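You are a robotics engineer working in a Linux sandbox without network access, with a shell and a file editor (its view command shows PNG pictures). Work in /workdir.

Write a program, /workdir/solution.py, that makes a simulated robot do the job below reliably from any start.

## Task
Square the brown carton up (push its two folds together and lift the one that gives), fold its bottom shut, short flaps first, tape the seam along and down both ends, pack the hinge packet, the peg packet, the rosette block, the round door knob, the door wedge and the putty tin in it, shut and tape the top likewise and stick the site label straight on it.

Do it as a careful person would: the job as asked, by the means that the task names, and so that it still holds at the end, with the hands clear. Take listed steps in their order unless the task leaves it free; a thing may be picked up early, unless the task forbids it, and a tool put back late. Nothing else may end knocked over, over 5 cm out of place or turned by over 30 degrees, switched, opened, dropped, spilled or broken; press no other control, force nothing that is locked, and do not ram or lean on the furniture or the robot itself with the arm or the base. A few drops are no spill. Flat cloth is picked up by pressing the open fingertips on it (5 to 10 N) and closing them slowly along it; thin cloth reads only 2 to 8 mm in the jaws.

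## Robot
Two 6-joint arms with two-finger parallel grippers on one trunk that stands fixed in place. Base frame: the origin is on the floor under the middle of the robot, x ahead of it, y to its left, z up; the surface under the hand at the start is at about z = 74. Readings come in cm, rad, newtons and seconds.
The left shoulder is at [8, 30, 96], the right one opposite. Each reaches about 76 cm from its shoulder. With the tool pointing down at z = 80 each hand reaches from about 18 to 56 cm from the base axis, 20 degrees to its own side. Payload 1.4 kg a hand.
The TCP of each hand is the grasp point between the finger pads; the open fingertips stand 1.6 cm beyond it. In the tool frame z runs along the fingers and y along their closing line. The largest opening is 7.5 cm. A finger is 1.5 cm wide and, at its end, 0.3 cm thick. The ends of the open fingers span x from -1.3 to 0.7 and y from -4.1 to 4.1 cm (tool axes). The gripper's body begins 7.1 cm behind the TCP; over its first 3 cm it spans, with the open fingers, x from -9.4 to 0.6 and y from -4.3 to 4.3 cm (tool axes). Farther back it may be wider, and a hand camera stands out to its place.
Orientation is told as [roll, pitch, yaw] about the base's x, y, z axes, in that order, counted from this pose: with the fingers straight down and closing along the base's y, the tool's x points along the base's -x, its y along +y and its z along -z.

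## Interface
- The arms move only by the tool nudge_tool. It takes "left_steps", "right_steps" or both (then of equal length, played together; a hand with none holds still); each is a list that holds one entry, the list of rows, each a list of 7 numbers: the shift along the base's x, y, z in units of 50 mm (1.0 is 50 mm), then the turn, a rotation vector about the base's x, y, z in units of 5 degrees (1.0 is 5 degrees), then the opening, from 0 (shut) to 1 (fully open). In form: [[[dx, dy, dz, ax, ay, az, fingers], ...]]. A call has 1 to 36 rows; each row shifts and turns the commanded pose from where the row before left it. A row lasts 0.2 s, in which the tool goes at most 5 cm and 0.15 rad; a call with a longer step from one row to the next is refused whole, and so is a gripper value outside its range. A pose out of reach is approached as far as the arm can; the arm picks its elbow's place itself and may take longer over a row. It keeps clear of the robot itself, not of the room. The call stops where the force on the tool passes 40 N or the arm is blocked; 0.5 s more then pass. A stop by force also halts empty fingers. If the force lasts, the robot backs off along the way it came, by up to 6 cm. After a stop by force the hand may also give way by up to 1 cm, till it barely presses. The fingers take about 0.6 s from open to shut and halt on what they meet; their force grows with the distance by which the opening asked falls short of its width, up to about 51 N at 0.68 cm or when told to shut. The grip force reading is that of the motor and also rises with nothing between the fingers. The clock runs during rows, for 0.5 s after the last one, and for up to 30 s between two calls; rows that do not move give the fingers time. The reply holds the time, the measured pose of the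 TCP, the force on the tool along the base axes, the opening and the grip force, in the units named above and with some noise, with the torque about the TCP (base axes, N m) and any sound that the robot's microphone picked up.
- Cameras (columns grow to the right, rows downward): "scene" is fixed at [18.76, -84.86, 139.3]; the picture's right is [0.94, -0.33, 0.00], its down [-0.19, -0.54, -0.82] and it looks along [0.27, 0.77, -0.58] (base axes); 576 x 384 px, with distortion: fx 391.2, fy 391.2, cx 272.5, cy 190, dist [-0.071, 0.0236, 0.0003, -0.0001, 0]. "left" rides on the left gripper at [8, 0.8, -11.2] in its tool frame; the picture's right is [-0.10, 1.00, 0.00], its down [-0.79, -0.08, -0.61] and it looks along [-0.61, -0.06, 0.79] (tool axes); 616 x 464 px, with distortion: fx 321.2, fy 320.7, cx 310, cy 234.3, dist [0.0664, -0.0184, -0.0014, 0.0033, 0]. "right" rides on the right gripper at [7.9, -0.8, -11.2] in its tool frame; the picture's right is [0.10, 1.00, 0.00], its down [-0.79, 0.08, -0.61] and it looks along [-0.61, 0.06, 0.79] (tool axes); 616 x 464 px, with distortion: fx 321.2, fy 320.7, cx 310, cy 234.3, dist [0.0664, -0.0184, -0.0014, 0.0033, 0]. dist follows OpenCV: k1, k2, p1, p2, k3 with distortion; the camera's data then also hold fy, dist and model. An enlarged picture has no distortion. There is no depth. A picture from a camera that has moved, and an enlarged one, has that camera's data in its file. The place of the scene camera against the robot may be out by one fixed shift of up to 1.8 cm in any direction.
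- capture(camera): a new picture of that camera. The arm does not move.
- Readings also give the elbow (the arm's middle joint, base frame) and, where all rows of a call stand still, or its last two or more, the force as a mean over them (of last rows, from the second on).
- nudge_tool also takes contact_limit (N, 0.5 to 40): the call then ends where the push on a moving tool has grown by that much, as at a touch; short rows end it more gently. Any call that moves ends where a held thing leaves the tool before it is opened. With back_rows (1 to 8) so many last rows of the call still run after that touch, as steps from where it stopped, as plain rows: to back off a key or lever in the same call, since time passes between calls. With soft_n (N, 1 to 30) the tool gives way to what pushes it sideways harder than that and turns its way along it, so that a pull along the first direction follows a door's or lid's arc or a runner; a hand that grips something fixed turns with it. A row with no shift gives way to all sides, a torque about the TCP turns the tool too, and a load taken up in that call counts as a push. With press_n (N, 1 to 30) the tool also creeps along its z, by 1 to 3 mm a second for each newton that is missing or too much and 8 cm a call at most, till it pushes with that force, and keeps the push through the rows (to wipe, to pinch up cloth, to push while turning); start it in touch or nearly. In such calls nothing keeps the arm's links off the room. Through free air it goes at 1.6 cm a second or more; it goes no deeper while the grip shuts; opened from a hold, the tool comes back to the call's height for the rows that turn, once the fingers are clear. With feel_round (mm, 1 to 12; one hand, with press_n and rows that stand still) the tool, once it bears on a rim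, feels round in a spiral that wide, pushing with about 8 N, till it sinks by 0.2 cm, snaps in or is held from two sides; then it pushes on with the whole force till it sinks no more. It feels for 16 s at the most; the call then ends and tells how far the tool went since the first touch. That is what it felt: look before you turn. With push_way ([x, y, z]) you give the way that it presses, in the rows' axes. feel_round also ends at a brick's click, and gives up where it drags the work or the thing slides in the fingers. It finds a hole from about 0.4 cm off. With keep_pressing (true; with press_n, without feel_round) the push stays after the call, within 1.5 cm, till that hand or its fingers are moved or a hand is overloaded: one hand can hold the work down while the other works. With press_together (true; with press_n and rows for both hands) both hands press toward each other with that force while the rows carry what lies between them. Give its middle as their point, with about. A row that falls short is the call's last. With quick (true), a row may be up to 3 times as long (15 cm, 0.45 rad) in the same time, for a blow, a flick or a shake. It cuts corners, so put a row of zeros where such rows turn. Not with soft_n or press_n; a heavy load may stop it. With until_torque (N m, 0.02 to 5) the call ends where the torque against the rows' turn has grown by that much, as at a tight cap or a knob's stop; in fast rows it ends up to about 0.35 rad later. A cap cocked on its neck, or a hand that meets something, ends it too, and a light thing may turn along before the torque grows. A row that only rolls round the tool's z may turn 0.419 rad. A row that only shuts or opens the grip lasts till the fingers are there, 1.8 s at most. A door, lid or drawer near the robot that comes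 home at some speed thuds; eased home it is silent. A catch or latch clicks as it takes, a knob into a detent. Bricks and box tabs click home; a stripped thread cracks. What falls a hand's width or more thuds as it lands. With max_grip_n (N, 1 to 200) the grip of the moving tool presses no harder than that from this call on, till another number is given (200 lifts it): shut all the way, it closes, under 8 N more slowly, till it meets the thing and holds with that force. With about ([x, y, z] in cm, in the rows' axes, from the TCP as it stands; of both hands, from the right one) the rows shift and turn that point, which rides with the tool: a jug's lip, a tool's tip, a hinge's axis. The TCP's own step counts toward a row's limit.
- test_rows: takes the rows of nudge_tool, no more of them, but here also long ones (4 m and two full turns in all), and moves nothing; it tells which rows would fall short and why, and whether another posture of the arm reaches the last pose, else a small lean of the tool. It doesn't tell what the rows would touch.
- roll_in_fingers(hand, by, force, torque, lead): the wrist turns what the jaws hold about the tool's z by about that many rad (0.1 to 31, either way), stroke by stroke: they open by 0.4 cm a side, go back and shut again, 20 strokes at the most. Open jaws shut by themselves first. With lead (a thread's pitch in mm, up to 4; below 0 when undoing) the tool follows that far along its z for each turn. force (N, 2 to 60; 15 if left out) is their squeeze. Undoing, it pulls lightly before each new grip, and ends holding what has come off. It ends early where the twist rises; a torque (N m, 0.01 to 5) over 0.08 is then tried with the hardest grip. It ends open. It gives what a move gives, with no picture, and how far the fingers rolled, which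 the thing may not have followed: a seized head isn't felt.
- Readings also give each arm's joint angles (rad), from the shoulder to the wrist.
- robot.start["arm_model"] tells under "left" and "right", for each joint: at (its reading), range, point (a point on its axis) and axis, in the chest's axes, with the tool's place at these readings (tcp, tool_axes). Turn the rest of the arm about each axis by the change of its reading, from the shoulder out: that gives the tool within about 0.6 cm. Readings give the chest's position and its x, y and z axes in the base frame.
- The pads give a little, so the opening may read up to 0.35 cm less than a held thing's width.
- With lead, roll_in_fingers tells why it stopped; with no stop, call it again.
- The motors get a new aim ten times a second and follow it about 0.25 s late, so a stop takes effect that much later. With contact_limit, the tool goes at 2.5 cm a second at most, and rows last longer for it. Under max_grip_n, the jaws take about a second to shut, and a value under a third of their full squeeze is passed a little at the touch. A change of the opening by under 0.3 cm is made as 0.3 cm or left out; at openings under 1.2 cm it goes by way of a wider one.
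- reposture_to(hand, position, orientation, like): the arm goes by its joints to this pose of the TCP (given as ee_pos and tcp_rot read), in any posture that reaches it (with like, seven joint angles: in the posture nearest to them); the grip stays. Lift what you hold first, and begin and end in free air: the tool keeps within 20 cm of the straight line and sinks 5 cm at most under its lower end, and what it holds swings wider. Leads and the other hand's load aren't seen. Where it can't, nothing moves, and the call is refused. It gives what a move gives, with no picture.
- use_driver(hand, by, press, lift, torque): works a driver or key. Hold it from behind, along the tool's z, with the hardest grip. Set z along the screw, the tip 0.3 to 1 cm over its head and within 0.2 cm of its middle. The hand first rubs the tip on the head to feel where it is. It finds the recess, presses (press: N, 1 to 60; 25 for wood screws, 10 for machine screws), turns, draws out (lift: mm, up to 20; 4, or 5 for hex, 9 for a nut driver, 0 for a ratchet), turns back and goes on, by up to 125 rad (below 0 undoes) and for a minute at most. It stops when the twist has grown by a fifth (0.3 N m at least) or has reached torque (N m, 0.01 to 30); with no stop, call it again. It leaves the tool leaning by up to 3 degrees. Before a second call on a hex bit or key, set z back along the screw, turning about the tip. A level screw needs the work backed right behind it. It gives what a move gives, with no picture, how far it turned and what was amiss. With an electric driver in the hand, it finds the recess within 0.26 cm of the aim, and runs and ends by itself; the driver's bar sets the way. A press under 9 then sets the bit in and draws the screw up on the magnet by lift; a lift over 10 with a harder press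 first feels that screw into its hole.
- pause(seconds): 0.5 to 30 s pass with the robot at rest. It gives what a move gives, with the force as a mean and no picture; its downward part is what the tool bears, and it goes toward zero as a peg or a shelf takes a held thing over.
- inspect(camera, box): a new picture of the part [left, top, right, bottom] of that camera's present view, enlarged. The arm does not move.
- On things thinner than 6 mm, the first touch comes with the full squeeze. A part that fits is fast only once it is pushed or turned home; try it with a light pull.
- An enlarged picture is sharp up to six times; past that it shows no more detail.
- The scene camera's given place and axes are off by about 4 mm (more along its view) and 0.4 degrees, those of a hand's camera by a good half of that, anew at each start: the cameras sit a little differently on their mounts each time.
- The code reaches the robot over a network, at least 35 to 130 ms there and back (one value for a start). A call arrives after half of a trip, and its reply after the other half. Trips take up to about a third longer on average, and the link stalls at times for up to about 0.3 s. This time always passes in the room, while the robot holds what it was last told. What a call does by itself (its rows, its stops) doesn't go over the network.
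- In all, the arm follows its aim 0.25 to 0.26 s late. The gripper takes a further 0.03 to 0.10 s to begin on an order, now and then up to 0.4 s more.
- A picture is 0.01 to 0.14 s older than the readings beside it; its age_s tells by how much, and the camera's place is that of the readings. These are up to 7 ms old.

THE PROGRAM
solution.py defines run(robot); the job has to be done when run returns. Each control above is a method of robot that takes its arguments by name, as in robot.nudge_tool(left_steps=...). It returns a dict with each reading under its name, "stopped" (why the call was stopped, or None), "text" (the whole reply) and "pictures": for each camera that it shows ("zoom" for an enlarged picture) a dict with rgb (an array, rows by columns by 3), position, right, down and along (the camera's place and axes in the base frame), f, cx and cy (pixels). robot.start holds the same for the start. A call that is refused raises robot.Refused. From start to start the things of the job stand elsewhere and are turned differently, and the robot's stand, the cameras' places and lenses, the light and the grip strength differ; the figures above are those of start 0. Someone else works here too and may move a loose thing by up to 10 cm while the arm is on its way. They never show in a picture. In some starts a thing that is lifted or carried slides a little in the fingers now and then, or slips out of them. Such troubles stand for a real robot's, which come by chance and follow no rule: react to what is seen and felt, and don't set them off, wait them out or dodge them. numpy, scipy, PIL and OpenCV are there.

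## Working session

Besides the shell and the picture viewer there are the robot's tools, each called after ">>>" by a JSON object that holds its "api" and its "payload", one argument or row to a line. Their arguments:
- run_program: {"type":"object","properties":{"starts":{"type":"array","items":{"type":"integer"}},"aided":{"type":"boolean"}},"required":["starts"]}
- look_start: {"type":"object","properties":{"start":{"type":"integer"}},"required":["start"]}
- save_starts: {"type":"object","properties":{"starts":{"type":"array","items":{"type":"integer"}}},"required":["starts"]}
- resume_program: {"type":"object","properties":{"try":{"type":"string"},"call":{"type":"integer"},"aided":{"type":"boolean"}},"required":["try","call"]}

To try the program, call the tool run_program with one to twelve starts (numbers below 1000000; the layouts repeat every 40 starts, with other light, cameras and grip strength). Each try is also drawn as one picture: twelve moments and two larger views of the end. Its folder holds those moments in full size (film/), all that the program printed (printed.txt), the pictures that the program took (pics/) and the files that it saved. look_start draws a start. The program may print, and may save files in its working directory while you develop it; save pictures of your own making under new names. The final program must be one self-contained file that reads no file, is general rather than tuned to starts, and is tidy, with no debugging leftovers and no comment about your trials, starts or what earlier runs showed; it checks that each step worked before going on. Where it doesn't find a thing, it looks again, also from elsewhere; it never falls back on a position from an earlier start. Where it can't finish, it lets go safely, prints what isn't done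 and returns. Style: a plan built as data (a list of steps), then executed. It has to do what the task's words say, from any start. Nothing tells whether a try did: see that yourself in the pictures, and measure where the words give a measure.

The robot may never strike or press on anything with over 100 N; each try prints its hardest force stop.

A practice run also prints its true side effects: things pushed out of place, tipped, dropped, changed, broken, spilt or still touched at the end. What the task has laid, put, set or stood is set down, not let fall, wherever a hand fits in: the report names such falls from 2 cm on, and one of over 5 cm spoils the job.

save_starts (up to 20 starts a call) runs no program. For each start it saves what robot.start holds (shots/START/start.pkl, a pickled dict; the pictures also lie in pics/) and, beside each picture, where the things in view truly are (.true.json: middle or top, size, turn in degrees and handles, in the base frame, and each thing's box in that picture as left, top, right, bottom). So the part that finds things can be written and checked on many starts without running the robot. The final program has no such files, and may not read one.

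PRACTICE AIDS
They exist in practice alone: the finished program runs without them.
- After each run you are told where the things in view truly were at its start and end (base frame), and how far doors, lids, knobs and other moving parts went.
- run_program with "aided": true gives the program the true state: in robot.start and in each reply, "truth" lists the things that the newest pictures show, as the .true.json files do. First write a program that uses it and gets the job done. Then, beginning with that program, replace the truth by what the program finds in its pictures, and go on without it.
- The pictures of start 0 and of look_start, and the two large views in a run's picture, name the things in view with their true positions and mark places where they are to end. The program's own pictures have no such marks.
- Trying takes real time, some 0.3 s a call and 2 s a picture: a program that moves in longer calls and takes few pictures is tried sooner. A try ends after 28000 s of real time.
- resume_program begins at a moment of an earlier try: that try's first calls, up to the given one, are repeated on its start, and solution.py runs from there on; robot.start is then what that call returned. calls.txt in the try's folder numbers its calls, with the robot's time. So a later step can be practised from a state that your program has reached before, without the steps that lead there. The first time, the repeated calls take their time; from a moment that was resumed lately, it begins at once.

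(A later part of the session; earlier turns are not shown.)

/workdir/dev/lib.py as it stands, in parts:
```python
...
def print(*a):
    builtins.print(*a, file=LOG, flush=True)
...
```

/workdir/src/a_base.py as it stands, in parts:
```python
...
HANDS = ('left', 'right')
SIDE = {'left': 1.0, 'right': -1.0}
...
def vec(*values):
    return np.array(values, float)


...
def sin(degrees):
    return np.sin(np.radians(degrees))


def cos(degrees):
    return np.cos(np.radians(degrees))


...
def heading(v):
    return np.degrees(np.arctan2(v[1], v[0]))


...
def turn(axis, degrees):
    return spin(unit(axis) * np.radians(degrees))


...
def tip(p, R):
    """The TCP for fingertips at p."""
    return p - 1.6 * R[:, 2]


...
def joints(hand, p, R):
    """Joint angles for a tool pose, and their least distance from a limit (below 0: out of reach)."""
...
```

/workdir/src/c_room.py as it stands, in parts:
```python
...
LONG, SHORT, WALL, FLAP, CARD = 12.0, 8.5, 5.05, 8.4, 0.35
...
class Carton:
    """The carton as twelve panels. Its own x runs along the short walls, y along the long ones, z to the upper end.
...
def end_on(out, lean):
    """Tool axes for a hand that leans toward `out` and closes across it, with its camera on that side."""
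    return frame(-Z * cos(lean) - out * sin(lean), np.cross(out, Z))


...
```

```bash
cd /workdir; cat src/d_see.py; cat src/i_label.py
```

```text
# ---------------------------------------------------------------- finding the things

CELL, FAINT = 0.4, -0.07
AHEAD, ACROSS = np.arange(12, 80, CELL), np.arange(-76, 76, CELL)
BENDS = {'skew': vec(15, 0, 0, 0, 0), 'short flaps': vec(0, 20, 20, 0, 0), 'long flaps': vec(0, 0, 0, 15, 15)}


def table_tones(views):
    """The tones of the table in one camera's pictures: of all that lies on it, it is the plainest."""
    grid = sheet(line(40, 66, 27), line(-45, 60, 100), TABLE)
    seen = np.vstack([tones(view.sample(view.rgb, grid))[view.sample(view.free, grid) > 250] for view in views])
    middle = np.median(seen[seen[:, 1] - seen[:, 2] < np.median(seen[:, 1] - seen[:, 2])], 0)
    for _ in range(3):
        middle = np.median(seen[norm(seen[:, 1:] - middle[1:]) < 0.07], 0)
    return middle


def lies_in(thing, other):
    """Whether the middle or one of the ends of a thing lies in another."""
    half = 0 if isinstance(thing, Carton) else (thing.size[0] - thing.size[1]) / 2
    points = [level(thing.centre, TABLE + 0.3)] + [thing.centre + s * half * thing.axes[:, 0] for s in (1, -1) if half]
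    return other.block().distance(np.array(points)).min() <= 0


def best_fit(guesses, views, spread, others):
    """The best fit from several first guesses, each in the pictures that show it best; none may lie in another thing."""
    faces, best = [other.shape()[0] for other in others], (guesses[0], -1.0)
    for guess in guesses:
        probe = Probe(guess)
        ranked = sorted(views, key=lambda view: -probe.weights(guess, view, faces)[0].sum() / norm(guess.centre - view.eye))
        turns = isinstance(guess, Carton) or guess.fallen or TURNS.get(guess.name, 1) > 0
        thing, merit = fit(guess, ranked[:5], np.r_[spread[:2], spread[2] * turns, spread[3:]], others)
        if merit > best[1] and not any(lies_in(thing, other) for other in others):
            best = thing, merit
    return best


def upright(name, place):
    return [Thing(SIZES[name], place, yaw, name=name) for yaw in range(0, TURNS[name], 90) or [0]]


def on_its_side(name, place):
    rolls = {'door wedge': (90, -90), 'round door knob': (85, -85)}.get(name, [90])
    return [Thing(SIZES[name], place, yaw, name=name, tilt=(roll, 0)).resting()
            for roll in rolls for yaw in range(0, max(180, TURNS[name]), 60)]


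class Survey:
    """Pictures of the whole table, merged into views from above. After an upset, a thing may lie on its side."""

    def __init__(self, views, upset=False):
        self.views, self.upset, self.tops = views, upset, {}

    def from_above(self, height):
        """The tones that most pictures agree on at a height, on a level grid; not a number where none shows it."""
        if height not in self.tops:
            grid, layers = sheet(AHEAD, ACROSS, TABLE + height), []
            for view in self.views:
                shown = (norm(grid - view.eye) < 3 * (view.eye[2] - TABLE - height)) & (view.sample(view.free, grid) > 250)
                layers.append(np.where(shown[..., None], tones(view.sample(view.rgb, grid)) - view.table, np.nan))
            self.tops[height] = np.ma.median(np.ma.masked_invalid(layers), 0).filled(np.nan)
        return self.tops[height]

    def edges(self):
        """How near the table comes to the robot, and how far it goes to the right and to the left."""
        def onset(strip, count):
            return np.argmax(np.convolve(strip, [1] * 8 + [-1] * 8, 'same')[:count])

        bare = np.nan_to_num(likeness(self.from_above(0), 'table'), nan=-1) > 0
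        front = np.mean([AHEAD[onset(bare[:, np.abs(ACROSS - y) < 10].mean(1), 75)] for y in (-35, 35)])
        strip = bare[(AHEAD > front + 2) & (AHEAD < 70)].mean(0)
        return front, ACROSS[onset(strip, 85)], ACROSS[-1 - onset(strip[::-1], 70)]

    def patches(self, height, paint, size, allowed):
        """The middles of the patches that suit a paint better than their surroundings do, the best one first."""
        like = np.nan_to_num(likeness(self.from_above(height), paint), nan=-1).astype(np.float32)
        inner, outer = (cv2.GaussianBlur(like, (0, 0), width / CELL) for width in (size / 3, size))
        like, grid = inner - 0.8 * outer - 3 * ~allowed, sheet(AHEAD, ACROSS, TABLE)
        for _ in range(4):
            middle = grid[np.unravel_index(like.argmax(), like.shape)]
            like[norm(grid - middle) < size + 2] = -9
            yield middle

    def guesses(self, name, allowed):
        """For each likely place of a thing, the ways in which it may lie there."""
        if name == 'carton':
            return ([Carton(p, 8, -90, -88)] for p in self.patches(0, 'card', 22, allowed))
        if name == 'gun':
            return ([Thing(SIZES[name], p - turn(Z, yaw) @ ROLL, yaw, name=name) for yaw in range(0, 360, 90)]
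                    for p in self.patches(4, 'orange', 9, allowed))
        if name == 'feeder':
            return ([Thing(SIZES[name], p, yaw, name=name) for yaw in (-20, 15)]
                    for p in self.patches(7.5, 'white', 8, allowed & (ACROSS < -15) & (AHEAD < 70)[:, None]))
        return (upright(name, p) + on_its_side(name, p) * self.upset for p in self.patches(2.3, SHAPES[name][0][2][0], 4, allowed))

    def seek(self, name, others, edges, near=NONE, within=np.inf):
        """Finds a thing on the table by its paint; returns it with the merit of its fit."""
        grid, (front, right, left) = sheet(AHEAD, ACROSS, TABLE), edges
        x, y = grid[..., 0], grid[..., 1]
        allowed = np.all([x > front, x < 77, y > right, y < left, norm(grid - level(near, TABLE)) < within]
                         + [other.block().distance(grid) > 0.5 for other in others], 0)
        fits = []
        for guesses in self.guesses(name, allowed):
            fits.append(best_fit(guesses, self.views, [2, 2, 25], others))
            if fits[-1][1] > 0.1:
                break
        return max(fits, key=lambda found: found[1])


def others_than(bot, name):
    return [thing for other, thing in bot.things.items() if other != name and other not in bot.lost]


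def look_round(bot, hands, shift):
    """New pictures of the whole table, from those postures of the survey, shifted a little, that are free."""
    views = []
    for degrees in SURVEY:
        poses = {h: posture(h, np.add(degrees, [shift, 0, -abs(shift), 0, 0, 0])) for h in hands}
        poses = {h: (*pose, bot.arm[h].idle()) for h, pose in poses.items() if clearance(bot, h, pose, 7.5, blocks_of(bot)) > 3}
        if poses:
            travel(bot, **poses)
            views += [bot.look(h) for h in poses]
    travel(bot, **{h: (*posture(h, REST), bot.arm[h].idle()) for h in hands})
    return views


def take_stock(bot):
    """Finds the edges of the table and all things of the job."""
    survey = Survey(bot.known['survey'])
    edges = bot.known['edges'] = survey.edges()
    bot.known['work place'] = vec(np.clip(edges[0] + 11, 39, 45), 0, TABLE)
    for name in ('carton', 'gun', 'feeder', *ITEMS):
        bot.things.pop(name, None)
        thing, merit = None, -1.0
        for shift in (0, -10, -22):
            survey = Survey(survey.views + look_round(bot, HANDS, shift)) if shift else survey
            thing, merit = max((thing, merit), survey.seek(name, others_than(bot, name), edges), key=lambda found: found[1])
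            seen(bot, name, thing, merit)
            if merit > 0:
                break
        require(merit > FAINT, f'the {name} is not found')
        bot.things[name] = thing
    bot.known['squaring place'] = squaring_place(bot)
    del bot.known['survey']


def play_of(box, bends):
    """By how much the skew and the upper flaps of the carton may differ from what is expected. Tape keeps it from skewing."""
    play = sum((BENDS[bend] for bend in bends), np.r_[0, 4 * (box.upper < 80)] * (box.skew > -80))
    return play * np.r_[box.lower[0] < 45, np.ones(4)]


def refit(bot, name, views, bends=(), guess=None, least=0.0):
    """Looks for a thing where it is expected and, since it may have been moved, round about. True if it is there."""
    guess, others = guess or bot.things[name], others_than(bot, name)
    give = play_of(guess, bends) if name == 'carton' else [6 * (name in ITEMS)]
    spreads = ((1.5, 6), (5, 16)) if least >= 0 else ((1.5, 6),)
    thing, merit = max((best_fit([guess], views, np.r_[shift, shift, angle, give], others) for shift, angle in spreads),
                       key=lambda found: found[1])
    seen(bot, name, thing, merit, views)
    if merit > least:
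        bot.things[name] = thing if name == 'carton' else thing.resting()
        bot.known['last views'] = views
    return merit > least


def watch(bot, name, hands, aside, nearer=0, steeper=0):
    """Takes the hands to where their cameras see a thing well, and takes a picture with each."""
    thing, blocks, goals = bot.things[name], blocks_of(bot), {}
    target = level(thing.centre, min(thing.centre[2], 85))
    for h in hands:
        if name == 'carton':
            bearing, slope, distance = -55 * SIDE[h], 38, 47
        else:
            bearing, slope, distance = heading(target - vec(6, 30 * SIDE[h], 0)), 60, 36
        bearing, slope, distance = bearing + aside, slope + steeper, distance - nearer
        options = [(eyeing(target, bearing + 15 * i, slope + 10 * j, distance + 6 * k), i * i + j * j + k * k)
                   for i in range(-2, 3) for j in range(-2, 3) for k in (-1, 0, 1, 2)]
        options.sort(key=lambda option: option[1] + 200 * max(0, 0.1 - joints(h, *option[0])[1]))
        goals[h] = (*max(options[:30], key=lambda option: min(3, clearance(bot, h, option[0], 7.5, blocks)))[0], bot.arm[h].idle())
    travel(bot, **goals)
    return [bot.look(h) for h in hands]


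def find(bot, name, *bends, hands=HANDS):
    """Finds a thing anew: from where it is best seen, then from other sides, then by a search."""
    views = []
    for aside in (0, 25, -25):
        views += watch(bot, name, hands, aside)
        if refit(bot, name, views, bends):
            return bot.things[name]
    if name == 'carton':
        box, before = bot.things[name], bot.known['carton before']
        mishaps = [before, box.but(pitch=-90 - box.pitch), *(box.but(yaw=box.yaw + angle) for angle in (45, 90, -45))]
        found = any(refit(bot, name, views, bends, guess, 0.03) for guess in mishaps)
    else:
        found = search(bot, name, hands, 17)
    require(found or refit(bot, name, views[:len(hands)], bends, least=FAINT), f'the {name} is not found')
    return bot.things[name]


def search(bot, name, hands, within):
    """Looks for a thing round about where it last was. True if it is found."""
    views, last = [], bot.things[name]
    for shift in (0, -12):
        views += look_round(bot, hands, shift)
        bot.things[name], merit = Survey(views, True).seek(name, others_than(bot, name), bot.known['edges'], last.centre, within)
        seen(bot, name, bot.things[name], merit, views)
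        if merit > FAINT and make_out(bot, name) if name in ITEMS else merit > 0:
            return True
        bot.things[name] = last
    return False


def make_out(bot, name):
    """Looks closely whether a thing is upright or has fallen over; what the fingers have felt counts too. True if it is there."""
    def merit_in_each(thing):
        return np.mean([best_fit([thing], [view], [0.6, 0.6, 3], others)[1] for view in views])

    views, others = [view for aside in (35, -35, 0) for view in watch(bot, name, ['left'], aside, 10)], others_than(bot, name)
    ways = [best_fit(guesses(name, bot.things[name].centre), views, [2, 2, 25], others)[0] for guesses in (upright, on_its_side)]
    thing, merit = max(((thing, merit_in_each(thing)) for thing in ways),
                       key=lambda found: found[1] - 0.05 * bot.misgrips.count((name, found[0].fallen)))
    note('   ways', name, [round(merit_in_each(way), 3) for way in ways], 'truth', bot.robot.truth.get(name)); seen(bot, name, thing, merit, views)
    if merit > 0:
        bot.things[name] = thing
    return merit > 0


def alike(before, after, period):
    return norm(after.centre - before.centre) < 1.5 and abs(wrap(after.yaw - before.yaw, period or 1)) < 12


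def approach(bot, name, plan, refine=True):
    """Takes the hands to where the plan has them hover, and looks once more; follows a thing that has been moved."""
    period = 360 if name in ITEMS and bot.things[name].fallen else TURNS.get(name, 360)
    for _ in range(4):
        before, hover = bot.things[name], plan()[0]
        travel(bot, **hover)
        if not refit(bot, name, [bot.look(h) for h in hover]) or not alike(before, bot.things[name], period):
            find(bot, name, hands=list(hover))
            travel(bot, **plan()[0])
        elif not refine:
            bot.things[name] = before
        if alike(before, bot.things[name], period):
            return plan()
    raise Trouble(f'the {name} does not stay in one place')


# ---------------------------------------------------------------- the label

class Label:
    """The label, running from one end along a heading; it slopes down by an angle, and by its curl more at the far end."""

    def __init__(self, end, yaw, slope=0.0, curl=0.0):
        self.end, self.yaw, self.slope, self.curl = end, yaw, slope, curl
        angles = slope + curl * vec(0, 0.55, 0.85, 1)[:, None]
        self.spine = end + np.cumsum([NONE, *(2.85 * (cos(angles) * (turn(Z, yaw) @ X) - sin(angles) * Z))], 0)
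        self.centre = self.spine[2]

    def varied(self, change):
        end = self.end + vec(*change[:2], 0) + change[4] / 10 * unit(self.spine[1] - self.end)
        return Label(end, self.yaw + change[2], self.slope + change[3], self.curl)

    def shape(self):
        left, right = (self.spine + side * turn(Z, self.yaw) @ Y for side in (3.8, -3.8))
        rim = np.vstack([left, right[::-1]])
        return np.stack([left[:-1], left[1:], right[1:], right[:-1]], 1), np.stack([rim, np.roll(rim, -1, 0)], 1), np.array(['white'] * 4)


def label_grip(yaw, tilt, aside):
    """Tool axes for holding the end of a label that runs along a heading, with that end bent up by the tilt."""
    F = turn(Z, yaw) @ turn(Y, tilt)
    return frame(F @ vec(cos(aside), sin(aside), 0), F @ Z)


def lower_tip(p, R, opening):
    """The waypoint with the tip of the lower finger at p."""
    return tip(p + opening / 2 * R[:, 1], R), R, opening / 7.5


def held_label(tips, yaw, tilt):
    return Label(tips - 1.8 * turn(Z, yaw) @ turn(Y, tilt) @ X, yaw, tilt, 18)


def take_label(bot):
    """Slips a finger under the end of the label that stands out from the feeder, pinches it and peels the label off."""
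    def stages(tilt, aside):
        ahead, R = feeder.axes[:, 0], label_grip(feeder.yaw, tilt, aside)
        end = level(feeder.centre - 6.7 * ahead, TABLE + 7.5)
        below = (1.5 * sin(tilt) + depth * cos(tilt)) * Z
        offsets = -1.5 * ahead - below, 1.5 * cos(tilt) * ahead - below, 1.5 * ahead + 0.2 * Z
        return [lower_tip(end + offset, R, (2.1 + depth) / cos(tilt)) for offset in offsets]

    def merit(grip):
        return min(2.0, *(clearance(bot, 'right', (p, R), 7.5 * opening, blocks_of(bot, 'feeder')) for p, R, opening in stages(*grip)))

    bot.right.hold(None)
    bot.known.pop('label', None)
    feeder, depth = find(bot, 'feeder', hands=['right']), 1.4 if 'label grip' in bot.known else 0.8
    tilt, aside = max([(tilt, aside) for tilt in range(25, 70, 5) for aside in (0, 15)], key=merit)
    way, ahead = stages(tilt, aside), feeder.axes[:, 0]
    p, R, opening = way[-1]
    travel(bot, right=(way[0][0] + 4 * Z, R, way[0][2]))
    bot.known['target'] = 'feeder'
    bot.go('right', way[0], step=1.5, settle=5)
    spy_label(bot, 'before')
    bot.go('right', *way[1:], step=0.5, rest=1)
    spy_label(bot, 'under')
    bot.go('right', *[(p - 3.75 * opening * share * R[:, 1], R, opening * (1 - share)) for share in (0.25, 0.5, 0.75, 1)], rest=3)
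    spy_label(bot, 'pinched')
    p = bot.right.aim[0]
    bot.go('right', (p + 3.6 * ahead + 7.7 * Z,), (p + 3.6 * ahead + 14 * Z,), step=0.8)
    spy_label(bot, 'off')
    rim = held_label(p + 1.6 * R[:, 2], feeder.yaw, tilt).shape()[1][:, 0]
    bot.right.hold('label', balls((rim - p) @ R, 1.5))
    bot.known['label grip'] = aside


def sight_label(bot, expected, spread):
    """Fits the label and the carton to the same pictures, from the left end; returns both."""
    views, poses = [], [eyeing(expected.centre, expected.yaw - 180 + aside, slope, distance)
                        for aside in (0, 15, 30) for slope, distance in ((48, 32), (58, 30), (40, 36))]
    for pose in sorted(poses, key=lambda pose: -min(0.02, reach('left', [pose])))[:3]:
        travel(bot, left=(*pose, 1))
        views.append(bot.look('left'))
        label, merit = fit(expected, views, spread)
        box, shown = fit(bot.things['carton'], views, [1, 1, 3], [label])
        note('   label', merit, merit.parts, (label.end - expected.end).round(1), label.yaw - expected.yaw, label.slope - expected.slope, '| box', shown, shown.parts, box.place - bot.things['carton'].place, box.yaw - bot.things['carton'].yaw)
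        if merit > 0.025 * norm(label.end - expected.end):
            return label, box if shown > 0.07 else bot.things['carton']
    raise Trouble('the label is not where it should be')


def over_label(label, distance, opening, up, push=0.0):
    """The waypoint with the left fingertips over a flat label, so far from its right end."""
    along = turn(Z, label.yaw) @ X
    R = end_on(along, 25)
    return tip(label.end + distance * along + up * Z, R), R, opening / 7.5, -push * Z


def dab(bot, label, distances, opening):
    """Presses the label down spot by spot: fingertips do not slide on it."""
    travel(bot, left=over_label(label, distances[0], opening, 3)[:3])
    bot.go('left', *[over_label(label, distance, opening, up, push) for distance in distances
                     for up, push in ((1.4, 0), (0, 0), (0, 10), (0, 10), (0, 0), (1.4, 0))], step=1.4)


def label_place(box):
    return Label(box.centre + (WALL + CARD) * Z - box.axes @ vec(3.9, 5.7, 0), box.yaw + 90)


def lay_label(bot):
    """Lays the label on the near half of the top, free end first. The left fingers hold it while the right ones
    draw off its glue."""
    require(bot.right.holds, 'the label is lost')
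    goal = label_place(find(bot, 'carton', hands=['left']))
    R, label = label_grip(goal.yaw, 35, bot.known['label grip']), held_label(NONE, goal.yaw, 35)
    travel(bot, right=(tip(goal.spine[-1] - label.spine[-1] + 2.8 * Z, R), R, 0))
    bot.go('right', bot.right.aim, settle=4)
    tips = bot.right.tips()
    label, box = sight_label(bot, held_label(tips, goal.yaw, 35), [1, 0.3, 5, 4, 10])
    spy_label(bot, 'hover')
    goal = label_place(box)
    F, along = turn(Z, goal.yaw - label.yaw), box.axes[:, 1]
    R, start = F @ R, goal.spine[-1] + F @ (tips - label.spine[-1])
    bot.go('right', (tip(start + 1.8 * Z, R), R), settle=4)
    spy_label(bot, 'over')
    foot = level(start, goal.end[2]) + (goal.spine[-1] - start) @ along * along
    angles = line(np.degrees(np.arcsin(unit(start - foot)[2])), 4, 6)
    way = [foot + norm(start - foot) * (sin(angle) * Z - cos(angle) * along) for angle in angles]
    bot.go('right', *[(tip(p, R),) for p in way], step=0.5, rest=1)
    spy_label(bot, 'laid')
    dab(bot, goal, (10.2, 8.5, 6.8, 5), 5.5)
    bot.go('left', over_label(goal, 5, 5.5, 0), over_label(goal, 5, 5.5, 0, 12), step=1)
    bot.right.hold(None)
    bot.known['label'] = goal
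    bot.go('right', lower_tip(way[-1], R, 1.4), rest=3)
    bot.go('right', lower_tip(way[-1] - 5 * along, R, 1.4), step=0.5)
    spy_label(bot, 'drawn')
    bot.move([over_label(goal, 5, 5.5, 0), over_label(goal, 5, 5.5, 3)], [lower_tip(way[-1] - 9 * along + 6 * Z, R, 1.4)], step=1.5)


def press_label(bot):
    """Presses the whole label down, then looks whether it lies flat and straight on the top."""
    label, _ = sight_label(bot, bot.known['label'], [1.5, 1.5, 5])
    dab(bot, label, (10.7, 3.5, 2.1, 0.7), 5.5)
    dab(bot, label, line(0.7, 10.7, 7), 1.8)
    spy_label(bot, 'done')
    label, box = sight_label(bot, label, [1, 1, 4])
    require(abs(wrap(label.yaw - box.yaw - 90)) < 6, 'the label is not straight', Doubt)
    require(box.block().distance(label.shape()[1][:, 0]).max() < 0.3, 'the label is not wholly on the carton', Doubt)
```

```bash
cd /workdir; cat src/g_tape.py; grep -n "settle\|bias" src/b_calib.py
```

```text
# ---------------------------------------------------------------- the tape gun

ROLLER, HANDLE, ROLL = vec(14.15, -5.05, 0), vec(-7, -1.7, 0.1), vec(3.4, 0.8, 0)
REVERSED = rpy(0, 0, 180)
CAMERA_DROOP = 1.2
GUN = np.array([(u, -1.7, 0, 1.9) for u in (-13.8, -11, -8, -5)]
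               + [(*(ROLL + 2.8 * turn(Z, angle) @ X), 3.0) for angle in range(0, 360, 60)]
               + [(10, -3, 0, 2.9), (14.15, -5, 1.5, 1.4), (14.15, -5, -1.5, 1.4)])


def hold_of(gun, grip, up=0.0):
    return gun.centre + gun.axes @ HANDLE + up * Z, gun.axes @ grip


def carrying_grip(home):
    """The fingers point the farther ahead, the farther away the gun belongs."""
    return rpy(0, np.interp(home.centre[0], [40, 52], [-12, -35]), 0)


def taping_place(bot):
    """A little to the right of the work place, as far as the feeder leaves room for the gun."""
    places = [vec(max(40, bot.known['work place'][0]), y, TABLE) for y in (-5, -4, -3, -2, -1)]
    return max(places, key=lambda place: min(4.0, bot.things['feeder'].distance(place + vec(0, -17.6, 9))))


def parking_place(bot):
    """A free place where the gun lies across the right arm, so that the hand can take it either way round."""
    place = taping_place(bot)
    fixed = [bot.things['feeder'], Thing((30, 34, 27), place + 2 * Y)]
    lying = fixed + [Thing((27, 45, 2), flat.place, flat.yaw) for flat in track_of(bot)[::3]]
    lying.append(Thing((16, 12, 8), bot.known['squaring place'] - vec(3, 24, 0)))
    choices = []
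    for radius in range(18, 49, 2):
        for bearing in range(-80, 40, 4):
            for across in (-110, -100, -90, -80, -70, 70, 80, 90, 100, 110):
                axes = turn(Z, bearing + across)
                gun = Thing(SIZES['gun'], vec(6, -30, 0) + turn(Z, bearing) @ X * radius - axes @ HANDLE, bearing + across, name='gun')
                spheres = moved(GUN, gun.centre, axes)
                on_table = min(spheres[4:, 0].min() - bot.known['edges'][0], spheres[4:, 1].min() - bot.known['edges'][1])
                choices.append((min(room(spheres, lying), on_table + 1, 5.0), gun))
    best = (-np.inf, None)
    for free, gun in sorted(choices, key=lambda c: (-c[0], norm(c[1].centre - bot.things['gun'].centre))):
        if free <= best[0]:
            break
        poses = [hold_of(gun, grip, up) for grip in (carrying_grip(bot.things['gun']), REVERSED) for up in (0, 8)]
        hands = [PLATFORM, fixed[0], Thing((17.4, 24.4, 19.2), place)]
        if reach('right', poses) > 0.08:
            free = min(free, *(1 + room(body('right', joints('right', *pose)[0], 5)[:-3], hands) for pose in poses))
            best = max(best, (free, gun), key=lambda choice: choice[0])
    require(best[0] > -1, 'there is no room to lay the tape gun by')
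    note('park', best[0], best[1].centre, best[1].yaw)
    return best[1]


def hold_gun(bot, shift, axes):
    bot.known['gun in hand'] = shift, axes
    bot.right.hold('gun', moved(GUN, shift, axes), (4.2, shift + axes @ X), shift + axes @ ROLLER)


def take_gun(bot, grip):
    def plan():
        p, R = hold_of(bot.things['gun'], grip)
        return dict(right=(p - 5 * R[:, 2] + 2 * Z, R, 1)), p, R

    _, p, R = approach(bot, 'gun', plan)
    gun, arm = bot.things['gun'], bot.right
    bot.known['target'] = 'gun'
    bot.go('right', (p - 3.5 * R[:, 2], R, 0.8), settle=1)
    bot.go('right', (p,), step=1, settle=1)
    bot.go('right', (None, None, 0), rest=4)
    require(1.5 < arm.opening < 2.9, 'the handle of the tape gun is not in the fingers')
    p, R = arm.pose()
    shift, axes = R.T @ (gun.centre - p), grip.T
    shift[1] = -(axes @ HANDLE)[1]
    hold_gun(bot, shift, axes)
    bot.known.setdefault('home of the gun', bot.things['gun'])
    del bot.things['gun']
    spy_gun(bot, 'taken')
    bot.go('right', (arm.aim[0] + 9 * Z,), step=2)


def gun_pose(bot, point, at, axes):
    """The tool pose that brings a point of the held gun to a place, with the gun's axes as given."""
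    shift, held = bot.known['gun in hand']
    R = axes @ held.T
    return at - axes @ point - R @ shift, R


def lay_gun(bot, gun):
    p, R = gun_pose(bot, NONE, gun.centre, gun.axes)
    travel(bot, right=(p + 9 * Z, R, 0))
    bot.go('right', (p + 3 * Z,), settle=1)
    spy_gun(bot, 'over')
    bot.go('right', (p,), step=0.6, rest=1)
    bot.right.hold(None)
    bot.things['gun'] = gun
    bot.known['target'] = 'gun'
    bot.go('right', (None, None, 0.7), rest=3)
    bot.go('right', (p - 5 * R[:, 2] + 2 * Z,))
    spy_gun(bot, 'laid')


def gun_room(bot, gun, grip):
    """The room and reach, as one figure, that the hand has for taking the gun from a place or laying it there."""
    poses = [hold_of(gun, grip, up) for up in (0, 8)]
    return min(20 * reach('right', poses), *(clearance(bot, 'right', pose, 6, blocks_of(bot, 'gun'), -1) for pose in poses))


def park_gun(bot):
    """Takes the gun from wherever it lies to its parking place."""
    gun = find(bot, 'gun', hands=['right'])
    if 'parking place' not in bot.known:
        bot.known['parking place'] = parking_place(bot)
    place = bot.known['parking place']
    options = [carrying_grip(gun)] + [rpy(roll, pitch, yaw) for roll in (0, 15, -15) for pitch in (-12, -35, 0, 20) for yaw in (0, 180)]
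    take_gun(bot, max(options, key=lambda grip: min(0.5, gun_room(bot, gun, grip), gun_room(bot, place, grip))))
    lay_gun(bot, place)


def fetch_gun(bot, grip):
    """Takes the gun by a given grip; where it has come to lie badly for that, it is first parked anew."""
    gun = find(bot, 'gun', hands=['right'])
    if gun_room(bot, gun, grip) < 0 and norm(hold_of(gun, grip)[0] - hold_of(bot.known['parking place'], grip)[0]) > 3:
        park_gun(bot)
    take_gun(bot, grip)


def make_room_for_gun(bot):
    """Slides the carton to the left as far as the gun and the hand that holds it need."""
    home, box = bot.known['home of the gun'], find(bot, 'carton')
    hand = body('right', joints('right', *hold_of(home, carrying_grip(home)))[0], 5.5)
    spheres = np.vstack([hand, moved(GUN, home.centre, home.axes)])
    shift = next(y for y in range(30) if room(spheres, [box.but(place=box.place + y * Y).block()]) > 3.5)
    if shift:
        swivel(bot, LONG, 0, box.yaw + 90, 0, box.place + (shift + 1) * Y)


def return_gun(bot):
    home = bot.known['home of the gun']
    fetch_gun(bot, carrying_grip(home))
    lay_gun(bot, home)
    gun = find(bot, 'gun', hands=['right'])
    require(norm(gun.centre - home.centre) < 4 and abs(wrap(gun.yaw - home.yaw)) < 20, 'the tape gun is not back in its place')


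def hold_down(bot):
    """The left hand presses on both long flaps, on the left half of the seam."""
    box = bot.things['carton']
    R = end_on(box.axes[:, 1], 40)
    p = tip(box.centre + 6 * box.axes[:, 1] + (WALL + CARD) * Z, R)
    travel(bot, left=(p + 4 * Z, R, 0.65))
    bot.go('left', (p + Z,), (p,), (None, None, None, -16 * Z), step=1)


def rolling(bot, y, z, lean, push=NONE):
    """The waypoint with the gun's roller so far along the seam from its middle, and so high over it."""
    box = bot.things['carton']
    along = box.axes[:, 1]
    u, v = along * sin(lean) - Z * cos(lean), -along * cos(lean) - Z * sin(lean)
    at = box.centre + y * along + (WALL + CARD + z) * Z
    return *gun_pose(bot, ROLLER, at, np.column_stack([u, v, np.cross(u, v)])), 0, push


def roller_at(bot):
    """How far beside the seam, along it from its middle and over it the readings put the roller."""
    box, (p, R) = bot.things['carton'], bot.right.pose()
    return (p + R @ bot.right.point - box.centre) @ box.axes - (WALL + CARD) * Z


def sight_roller(bot):
    """The left camera sees the gun's roller; that tells how the gun has shifted in the other hand."""
    view, (p, R), (shift, axes) = bot.look('left'), bot.right.pose(), bot.known['gun in hand']
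    rows, columns, (down, _, across) = line(-6, 6, 121), line(-11, 11, 221), (R @ axes).T
    grid = p + R @ bot.right.point + rows[:, None, None] * down + columns[:, None] * across
    orange = likeness(tones(view.sample(view.rgb, grid)) - view.table, 'orange')
    orange = cv2.morphologyEx(np.float32(orange), cv2.MORPH_CLOSE, np.ones((15, 1)))
    pattern = np.pad(np.ones((25, 47), np.float32), ((0, 8), (8, 8)), constant_values=-1)
    match = cv2.matchTemplate(orange, pattern, cv2.TM_CCORR) / pattern.size
    row, column = np.unravel_index(match.argmax(), match.shape)
    lower, aside = rows[row + 14] - CAMERA_DROOP, columns[column + 31]
    note('   sight', match.max(), lower, aside); spy_gun(bot, 'sight'); note(roller_at(bot))
    require(match.max() > 0.4, 'the roller of the tape gun is not where it should be')
    F = turn(axes[:, 1], -np.degrees(aside / (ROLLER - HANDLE)[0]))
    hold_gun(bot, F @ shift + lower * axes[:, 0], F @ axes)


def start_tape(bot, aside):
    """Rolls up the right end wall, over the edge and on to the middle of the seam. True if the tape has stuck."""
    across, along, _ = bot.things['carton'].axes.T

    def roll(*stages, **options):
        ways = [rolling(bot, *stage) for stage in stages]
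        bot.go('right', *[(p + aside * across, *rest) for p, *rest in ways], **options)
        spy_gun(bot, 'roll'); note(roller_at(bot))
        return roller_at(bot)

    roll((-15, -6.8, 8), step=1.5, settle=2)
    bot.heard = ''
    wall = roll((-13.4, -6.8, 8), (-13.4, -6.8, 8, 4.5 * along), step=0.6, rest=1)[1]
    note('wall', wall + 13.4)
    bot.things['carton'] = bot.things['carton'].but(place=bot.things['carton'].place + np.clip(wall + 13.4, -1.2, 1.2) * along)
    roll((-13.4, -6.4, 8, 7.5 * along), (-13.4, -2.2, 8, 7.5 * along), (-13.4, -1.5, 8, 3 * along), (-13.7, -0.8, 8), step=0.6)
    if 'rip' in bot.heard:
        bot.heard = ''
        roll((-13.6, 2, 5), (-10.6, 2.4, 0), step=0.8, settle=1)
        y = roll((-10.6, 1.2, 0), (-10.4, 1.2, 0, 1.5 * along - 8 * Z), (-1, 1.2, 0, along - 8 * Z), step=0.6)[1]
        if abs(y + 1) < 3 and bot.heard.count('rip') > 1 and 'snap' not in bot.heard:
            return True
    _, y, z = roller_at(bot)
    roll((y, z, 5), (y - 2, z + 0.5, 5), (y - 2.5, 4, 5), (-16, 4, 8), step=1)
    return False


def lay_tape(bot):
    """Rolls a strip up the right end wall and along the whole seam; the left hand makes way once the tape holds."""
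    along = bot.things['carton'].axes[:, 1]
    travel(bot, right=rolling(bot, -16, 4, 8)[:3])
    for aside in (0.3, 0.3, -1.2, 1.8):
        bot.go('right', rolling(bot, -15.5, 3.2, 8), settle=1)
        sight_roller(bot)
        if start_tape(bot, aside):
            break
    else:
        raise Trouble('the tape does not stick')
    p, R = bot.left.aim
    bot.go('left', (None, None, None, NONE), (p + 3 * Z,), step=1)
    bot.go('left', (p + 5 * Z + 10 * along,), *swing('left', (p + 5 * Z + 10 * along, R), posture('left', ASIDE), 3), step=4.5)
    stages = (10.5, 1.2, 5, along - 8 * Z), (11.7, 1.2, 8, along - 6 * Z), (13, 1.4, 10)
    bot.go('right', *[rolling(bot, *stage) for stage in stages], step=1)
    spy_gun(bot, 'end')
    bot.known['taped'] = True


def cut_tape(bot):
    """Lowers the roller beyond the far edge till the blade behind it meets the tape."""
    for y, lean in ((14.6, 10), (15.6, 20), (14.2, 25)):
        for z in np.arange(-0.8, -5, -0.8):
            if not bot.heard.endswith('snap'):
                bot.go('right', *[rolling(bot, y, 1.5, lean)] * int(z > -1), rolling(bot, y, z, lean), step=0.6, rest=1)
                spy_gun(bot, 'cut')
        cut = bot.heard.endswith('snap')
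        bot.go('right', rolling(bot, y, 2, lean), step=1)
        if cut:
            return bot.go('right', rolling(bot, 15, 5, 5), rolling(bot, -12, 7, 0), step=4)
    raise Trouble('the tape is not cut')


def taped(bot, views, points, across):
    """The share of the points in view on the carton at which a picture shows tape, which is less blue than the card beside it."""
    found, in_view = np.zeros((2, len(points)), bool)
    for view in views:
        spots = np.array([points + aside * across for aside in (-6, -0.4, 0.4, 6)])
        shown = (view.sample(view.free, spots) > 250).all(0)
        shown &= first_hit(view.eye, points, bot.things['carton'].shape()[0]) > 0.985
        blue = tones(view.sample(view.rgb, spots))[..., 2]
        found |= shown & (blue[[1, 2]].max(0) < blue[[0, 3]].mean(0) - 0.15)
        in_view |= shown
        note('   tape', view.camera, np.where(shown, (blue[[1, 2]].max(0) - blue[[0, 3]].mean(0)) * 100, 99).round().astype(int))
    return found.sum() / max(in_view.sum(), len(points) / 2)


def lay_gun_by(bot):
    lay_gun(bot, bot.known['parking place'])


def check_strip(bot):
    """Looks whether the strip runs up the right end and along the seam."""
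    box = find(bot, 'carton')
    views, (across, along, _) = bot.known['last views'], box.axes.T
    top = box.centre + (WALL + CARD) * Z
    end = top - (LONG + CARD) * along
    require(taped(bot, views, line(end - Z, end - 4 * Z, 6), across) > 0.8, 'the tape is not down the end of the carton', Doubt)
    require(taped(bot, views, line(end + along, top + 9 * along, 20), across) > 0.8, 'the tape is not along the seam', Doubt)
```

```bash
cd /workdir; cat dev/b.sh dev/x2.py dev/x18.py dev/s.sh dev/ed.py; sed -n 1,80p dev/off.py; grep -n "FAILED\|^==" runs/131_start291/log.txt | cut -c1-170
```

```text
#!/bin/bash
cd /workdir; cat src/*.py dev/aid.py dev/truth.py "$@" > solution.py; python3 -m py_compile solution.py
def run(robot): dev_play(robot, PLAN)
def probe_feeder(b): note('   empty feeder taken for full:', label_on_feeder(b))
def run(robot): dev_play(robot, PLAN + [('probe', [(always, probe_feeder)])], 4)
#!/bin/bash
cd /workdir/runs; n=${1:-$(ls | tail -1 | cut -c1-3)}; for d in ${n}_*; do echo "$d $(grep '^==' $d/log.txt | tail -1) $(grep -h 'FAILED\|ALL DONE' $d/log.txt | sed "s,Trouble,,; s,| *require:[0-9]* <,<,; s,:[0-9]*,,g" | cut -c1-150)"; done
def sub(f,*pairs):
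    f='/workdir/'+f if '/' in f else '/workdir/src/'+f; s=open(f).read()
    for a,b in zip(pairs[::2],pairs[1::2]):
        assert s.count(a)==1,(f,a,s.count(a)); s=s.replace(a,b)
    open(f,'w').write(s)
def redo(f,name,text):
    """replace a top-level def"""
    import re
    f='/workdir/'+f if '/' in f else '/workdir/src/'+f; s=open(f).read(); m=re.search(r'^(def|class) '+name+r'\b.*?(?=^\S|\Z)',s,re.S|re.M); assert m,name
    tail=s[m.end():]; open(f,'w').write(s[:m.start()]+text.strip('\n')+('\n\n\n' if tail else '\n')+tail)
"""offline: from off import *  -> all of src + views(run)"""
import sys,glob,pickle,os,json,time,numpy as np
np.set_printoptions(precision=2,suppress=True,linewidth=170,legacy='1.25')
exec(''.join(open(f).read() for f in sorted(glob.glob('/workdir/src/*.py'))))
def note(*a): print(*a)
import types
SOL = sys.modules['sol'] = types.ModuleType('sol')
Thing.tilt = np.zeros(2)
for _c in (Thing, Carton, Label): _c.__module__ = 'sol'; setattr(SOL, _c.__name__, _c)
def views(run,pick=lambda v:True):
    d=f'/workdir/runs/{run}'; D=pickle.load(open(d+'/views.pkl','rb'))
    if not os.path.exists(d+'/sums.pkl'): pickle.dump({int(cv2.imread(f).sum()):f for f in glob.glob(d+'/pics/*.png')},open(d+'/sums.pkl','wb'))
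    S=pickle.load(open(d+'/sums.pkl','rb')); out=[]
    for w in D['views']:
        v=View.__new__(View); v.__dict__.update(w)
        if not pick(v) or v.sum not in S: continue
        v.file=S[v.sum]; v.rgb=cv2.imread(v.file)[...,::-1].copy(); v.free=np.full(v.rgb.shape[:2],255,np.uint8)
        v.maps={}
        if v.camera in HANDS: cv2.fillPoly(v.free,[FINGER_OUTLINE],0)
        if hasattr(v,'table'): v.hide_arms()
        out.append(v)
    return out,D
def mont(ims,cols,width,f='/workdir/tmp/m.png'):
    ims=[cv2.resize(i if i.ndim==3 else cv2.cvtColor(i,cv2.COLOR_GRAY2RGB),(width,int(width*ims[0].shape[0]/ims[0].shape[1])),interpolation=cv2.INTER_AREA) for i in ims]; ims+=[ims[0]*0]*(-len(ims)%cols)
    cv2.imwrite(f,np.vstack([np.hstack(ims[i:i+cols]) for i in range(0,len(ims),cols)])[...,::-1])
def recal(run):
    """survey views of a run, calibrated afresh (cached)"""
    V,D=views(run); f=f'/workdir/runs/{run}/cal.pkl'; V=V[:22]
    if not os.path.exists(f):
        for v in V: v.eye,v.axes=v.given
        found,_=adjust(V[1:]); V[0].correct(None,found['scene'][1]); pickle.dump((found,[(v.eye,v.axes) for v in V]),open(f,'wb'))
    found,P=pickle.load(open(f,'rb'))
    for v,p in zip(V,P): v.eye,v.axes=p; v.arms={h:(q+found[h][0],o) for h,(q,o) in v.arms.items()}
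    return V,D
def poly(im,v,P,col=(0,255,0),k=1,closed=True):
    P=np.array(P); Q=np.vstack([np.linspace(a,b,12) for a,b in zip(P,np.roll(P,-1,0))][:None if closed else -1]); px=v.project(Q)*k+(k-1)/2
    for a,b in zip(px,px[1:]):
        if np.isfinite(a+b).all() and abs(a).max()<1e4: cv2.line(im,tuple((a*16).astype(int)),tuple((b*16).astype(int)),col,1,cv2.LINE_AA,4)
def drawblock(im,v,t,col=(0,255,0),k=1):
    C=lambda z:[t.centre+t.axes@(t.size/2*vec(a,b,z)) for a,b in((1,1),(1,-1),(-1,-1),(-1,1))]
    poly(im,v,C(1),col,k); poly(im,v,C(-1),col,k)
    for a,b in zip(C(1),C(-1)): poly(im,v,[a,b],col,k,False)
def snap(run,name,nth=0):
    S=[s for s in pickle.load(open(f'/workdir/runs/{run}/state.pkl','rb')).values() if s['name']==name][nth]
    b=Bot.__new__(Bot); b.arm={h:Arm.__new__(Arm) for h in HANDS}
    for h in HANDS: b.arm[h].__dict__.update(S['arms'][h])
    b.left,b.right=b.arm['left'],b.arm['right']; b.things,b.known=S['things'],S['known']; return b

def draw(v,things,col=(0,255,0),im=None):
    im=(v.rgb*np.where(v.free>0,1,.6)[...,None]).astype(np.uint8) if im is None else im
    for t in things:
        pr=Probe(t); w,_,o=pr.weights(t,v,[]); P=v.project(pr.points(t)[:len(w)])
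        for p,oo in zip(P[w>0],o[w>0]): cv2.circle(im,tuple((p*16).astype(int)),16,col if oo else (255,0,255),-1,cv2.LINE_AA,4)
    return im
1:== 0 calibrate t=84.2 call=46 cpu=11 mb=320
4:== 1 take_stock t=84.2 call=46 cpu=49 mb=413
11:== 2 park_gun t=145.4 call=64 cpu=3 mb=439
12:== 3 clear_work_place t=145.4 call=64 cpu=0 mb=439
26:== 4 bring_carton t=178.8 call=80 cpu=5 mb=488
36:== 5 square_up t=229.8 call=106 cpu=5 mb=507
43:== 6 stand_up t=262.5 call=119 cpu=3 mb=507
48:== 7 true_up t=289.6 call=132 cpu=3 mb=507
51:== 8 fold_short_flaps t=310.7 call=140 cpu=3 mb=507
61:== 9 fold_long_flaps t=343.4 call=156 cpu=2 mb=507
66:FAILED in 12 fetch_gun t=367 call=169 Trouble('the gun has slipped from the fingers')  | lose:323 < send:303 < send:2625 < move:348 < go:386 < take_gun:1753 < fetch_gu
71:== -1 recover t=480.2 call=220 cpu=28 mb=507
72:FAILED in 9 fold_long_flaps t=491 call=226 Trouble('a flap is not in the fingers')  | require:38 < pinch:1444 < fold_long_flaps:1572
76:== -1 recover t=508.4 call=234 cpu=3 mb=507
77:FAILED in 9 fold_long_flaps t=508 call=234 Trouble('the left hand cannot reach [38. 15. 98.]')  | require:38 < solve:360 < solve:2634 < move:340 < travel:867 < fold_lo
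81:== -1 recover t=524.6 call=243 cpu=3 mb=507
82:FAILED in 9 fold_long_flaps t=525 call=243 Trouble('the left hand cannot reach [38. 15. 98.]')  | require:38 < solve:360 < solve:2634 < move:340 < travel:867 < fold_lo
```

```bash
cd /workdir; sed -n 60,90p runs/131_start291/log.txt | cut -c1-220; cat > tmp/r1.py <<'E'
import sys; sys.path.insert(0,'/workdir/dev')
from off import *
def st(box,hand,angle,back=0,up=0,roll=None,tilt=0):
    F=turn(Z,box.yaw); out,side=F@Y*SIDE[hand],-F@X*SIDE[hand]
    lean,end,radius={'left':(72,9.8,5.6),'right':(60,8.5,6.0)}[hand]
    face=side*cos(angle)+Z*sin(angle)
    R=turn(np.cross(side,Z),angle if roll is None else roll)@end_on(out,lean+tilt)
    R=turn(Z,SIDE[hand]*max(0,-SIDE[hand]*heading(F@X)-3))@R
    p=box.centre+Z*(WALL+0.15)+side*SHORT+out*(end+back)
    p=p+(radius+up)*(Z*cos(angle)-side*sin(angle))+CARD/2*face
    return tip(p,R),R
for x in (40,44):
  for y in (-5,0,3):
    for yaw in (-10,0,10):
        box=Carton(vec(x,y,0),yaw,upper=(90,90,48,48))
        s=f'{x} {y:3} {yaw:4} '
        for h in HANDS:
            s+=' | '+' '.join('%5.2f/%5.2f'%(joints(h,*st(box,h,a,4,2-a/19,max(a,15*(h=="right"))))[1],joints(h,*st(box,h,a))[1]) for a in (0,22,30,38))
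        print(s)
E
timeout 100 python3 tmp/r1.py
```

```text
   seen xy=[39.6 -5.3] yaw=-3 skew=-2 up=[90 90 90 90] m=0.10[ 0.47  0.92 71.14] | err [ 0.1 -0.1] -0 sk 0 fl [-5 -6  0  0] lo [0 0 0 0]
== 9 fold_long_flaps t=343.4 call=156 cpu=2 mb=507
   seen gun [ 54.8 -43.7] 48 m=0.09[ 0.45  0.83 65.94] | err [0.1 0.1] 2
   seen gun [ 55.  -43.7] 47 m=0.05[ 0.33  0.62 40.61] | err [0.2 0. ] 2
   <taken> t=364  centre err [-0.2  0.   0. ] rot [-0.  0.  0.]
   !! t=367 stopped in row 6 (right hand): the held thing left the tool; the commanded pose is now the measured one || stopped in row 6 (right hand): the held thing left the tool; the commanded pose is now the measured o
FAILED in 12 fetch_gun t=367 call=169 Trouble('the gun has slipped from the fingers')  | lose:323 < send:303 < send:2625 < move:348 < go:386 < take_gun:1753 < fetch_gun:1799
[fail] t=367 l p=[40.6  1.8 94.1] dp=[0. 0. 0.] dR=[0. 0. 0.] P=[0. 0. 0.] op=5.34 q=[ 31  23  91  42  56 -49] lag=[0 0 0 0 0 0]
[fail] t=367 r p=[ 52.5 -49.7  87.5] dp=[0. 0. 0.] dR=[0. 0. 0.] P=[0. 0. 0.] op=0.0 q=[-28  53  52  73  88 105] lag=[0 0 0 0 0 0]
   seen gun [ 55.7 -46.7] 50 m=0.08[  0.43   0.77 245.91] | err [0.1 0.1] 2
   seen xy=[40.7  1. ] yaw=1 skew=-2 up=[90 90 52 54] m=0.10[  0.54   0.89 265.94] | err [0.1 0. ] 0 sk 0 fl [-5 -6 -2  1] lo [0 0 0 0]
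== -1 recover t=480.2 call=220 cpu=28 mb=507
FAILED in 9 fold_long_flaps t=491 call=226 Trouble('a flap is not in the fingers')  | require:38 < pinch:1444 < fold_long_flaps:1572
[fail] t=491 l p=[36.3 12.  97.8] dp=[ 0.8 -0.2 -0.1] dR=[-0. -1.  0.] P=[-0.3  0.2  0.5] op=0.0 q=[  5  27  94  77  15 -69] lag=[ 0  1  0 -1 -1  1]
[fail] t=491 r p=[45.7 -8.8 99.1] dp=[0.4 0.1 0.7] dR=[ 0. -1. -1.] P=[-0.7 -0.4 -0. ] op=0.27 q=[ 16   4 122   0  41 -72] lag=[ 0 -1 -1  0  0  1]
   seen xy=[42.5  0.1] yaw=-1 skew=-2 up=[90 90 53 56] m=0.09[  0.38   0.89 298.41] | err [0.1 0.1] -0 sk 1 fl [-5 -6  0 13] lo [0 0 0 0]
== -1 recover t=508.4 call=234 cpu=3 mb=507
FAILED in 9 fold_long_flaps t=508 call=234 Trouble('the left hand cannot reach [38. 15. 98.]')  | require:38 < solve:360 < solve:2634 < move:340 < travel:867 < fold_long_flaps:1569
[fail] t=508 l p=[ 27.1  20.5 109.3] dp=[ 0.3 -0.4  0.7] dR=[-2. -1.  1.] P=[-2.2  2.2  8.5] op=7.48 q=[ 16 -21  98  75  70 -33] lag=[ 0 -1 -1  0 -1  0]
[fail] t=508 r p=[ 26.7 -19.  109.1] dp=[-0.1 -0.   0.4] dR=[ 0. -1. -0.] P=[-4.1 -1.9  8.8] op=7.48 q=[ 21 -21  98  74  73 -29] lag=[ 0  0 -1  1 -1  0]
   seen xy=[42.5  0.1] yaw=-1 skew=-1 up=[90 90 53 55] m=0.09[  0.39   0.86 290.42] | err [0.1 0.1] -0 sk 1 fl [-5 -6  0 12] lo [0 0 0 0]
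== -1 recover t=524.6 call=243 cpu=3 mb=507
FAILED in 9 fold_long_flaps t=525 call=243 Trouble('the left hand cannot reach [38. 15. 98.]')  | require:38 < solve:360 < solve:2634 < move:340 < travel:867 < fold_long_flaps:1569
[fail] t=525 l p=[ 29.2  19.5 109.2] dp=[ 0.7 -0.5  0.5] dR=[-2. -1.  1.] P=[-3.   2.6  9.5] op=7.48 q=[ 17 -17  96  73  70 -32] lag=[ 0 -1 -1  1 -1  0]
[fail] t=525 r p=[ 28.4 -19.9 109.1] dp=[-0.1 -0.1  0.4] dR=[ 0. -1. -0.] P=[-3.8 -1.4  8.3] op=7.48 q=[ 17 -18  96  74  71 -33] lag=[ 1  0 -1  1 -1  0]
GAVE UP fold the bottom shut and tape its seam Trouble('the left hand cannot reach [38. 15. 98.]')
40  -5  -10  |  0.28/ 0.34  0.25/ 0.26  0.12/ 0.23 -0.03/ 0.21 |  0.53/ 0.52  0.55/ 0.63  0.58/ 0.67  0.60/ 0.69
40  -5    0  |  0.33/ 0.43  0.25/ 0.29  0.23/ 0.25  0.21/ 0.21 |  0.39/ 0.26  0.42/ 0.52  0.42/ 0.53  0.42/ 0.55
40  -5   10  |  0.56/ 0.55  0.36/ 0.46  0.31/ 0.39  0.25/ 0.33 |  0.31/ 0.15  0.38/ 0.50  0.37/ 0.51  0.37/ 0.52
40   0  -10  |  0.12/ 0.28 -0.15/ 0.21 -0.25/ 0.06 -0.35/-0.09 |  0.60/ 0.58  0.65/ 0.74  0.70/ 0.80  0.67/ 0.70
40   0    0  |  0.27/ 0.31  0.09/ 0.25 -0.03/ 0.23 -0.14/ 0.21 |  0.52/ 0.48  0.53/ 0.60  0.55/ 0.63  0.57/ 0.66
40   0   10  |  0.38/ 0.51  0.27/ 0.34  0.23/ 0.28  0.21/ 0.23 |  0.51/ 0.36  0.52/ 0.57  0.53/ 0.60  0.54/ 0.62
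40   3  -10  | -0.14/ 0.28 -0.32/-0.04 -0.40/-0.16 -0.48/-0.28 |  0.66/ 0.62  0.72/ 0.80  0.78/ 0.87  0.67/ 0.73
40   3    0  |  0.07/ 0.28 -0.15/ 0.21 -0.23/ 0.07 -0.31/-0.07 |  0.55/ 0.54  0.58/ 0.65  0.61/ 0.69  0.64/ 0.73
40   3   10  |  0.30/ 0.41  0.25/ 0.28  0.24/ 0.24  0.18/ 0.21 |  0.54/ 0.47  0.56/ 0.62  0.58/ 0.65  0.60/ 0.69
44  -5  -10  |  0.28/ 0.33  0.15/ 0.25 -0.02/ 0.23 -0.18/ 0.20 |  0.53/ 0.52  0.55/ 0.62  0.58/ 0.66  0.60/ 0.70
44  -5    0  |  0.32/ 0.39  0.25/ 0.28  0.23/ 0.24  0.18/ 0.21 |  0.31/ 0.10  0.43/ 0.51  0.43/ 0.53  0.43/ 0.54
44  -5   10  |  0.51/ 0.62  0.34/ 0.43  0.29/ 0.37  0.24/ 0.31 |  0.17/-0.19  0.38/ 0.50  0.37/ 0.51  0.37/ 0.51
44   0  -10  |  0.09/ 0.28 -0.24/ 0.11 -0.36/-0.06 -0.49/-0.23 |  0.60/ 0.57  0.64/ 0.72  0.69/ 0.77  0.73/ 0.83
44   0    0  |  0.27/ 0.30  0.03/ 0.25 -0.11/ 0.23 -0.24/ 0.08 |  0.51/ 0.32  0.53/ 0.58  0.54/ 0.61  0.56/ 0.64
44   0   10  |  0.37/ 0.47  0.26/ 0.32  0.23/ 0.27  0.21/ 0.23 |  0.41/ 0.05  0.51/ 0.56  0.52/ 0.58  0.53/ 0.60
44   3  -10  | -0.15/ 0.26 -0.40/-0.12 -0.51/-0.27 -0.61/-0.41 |  0.65/ 0.61  0.70/ 0.78  0.76/ 0.84  0.81/ 0.88
44   3    0  |  0.10/ 0.28 -0.20/ 0.15 -0.30/-0.01 -0.40/-0.17 |  0.54/ 0.43  0.57/ 0.63  0.59/ 0.67  0.62/ 0.71
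44   3   10  |  0.30/ 0.39  0.25/ 0.27  0.24/ 0.24  0.16/ 0.21 |  0.52/ 0.06  0.55/ 0.60  0.56/ 0.63  0.58/ 0.66
```

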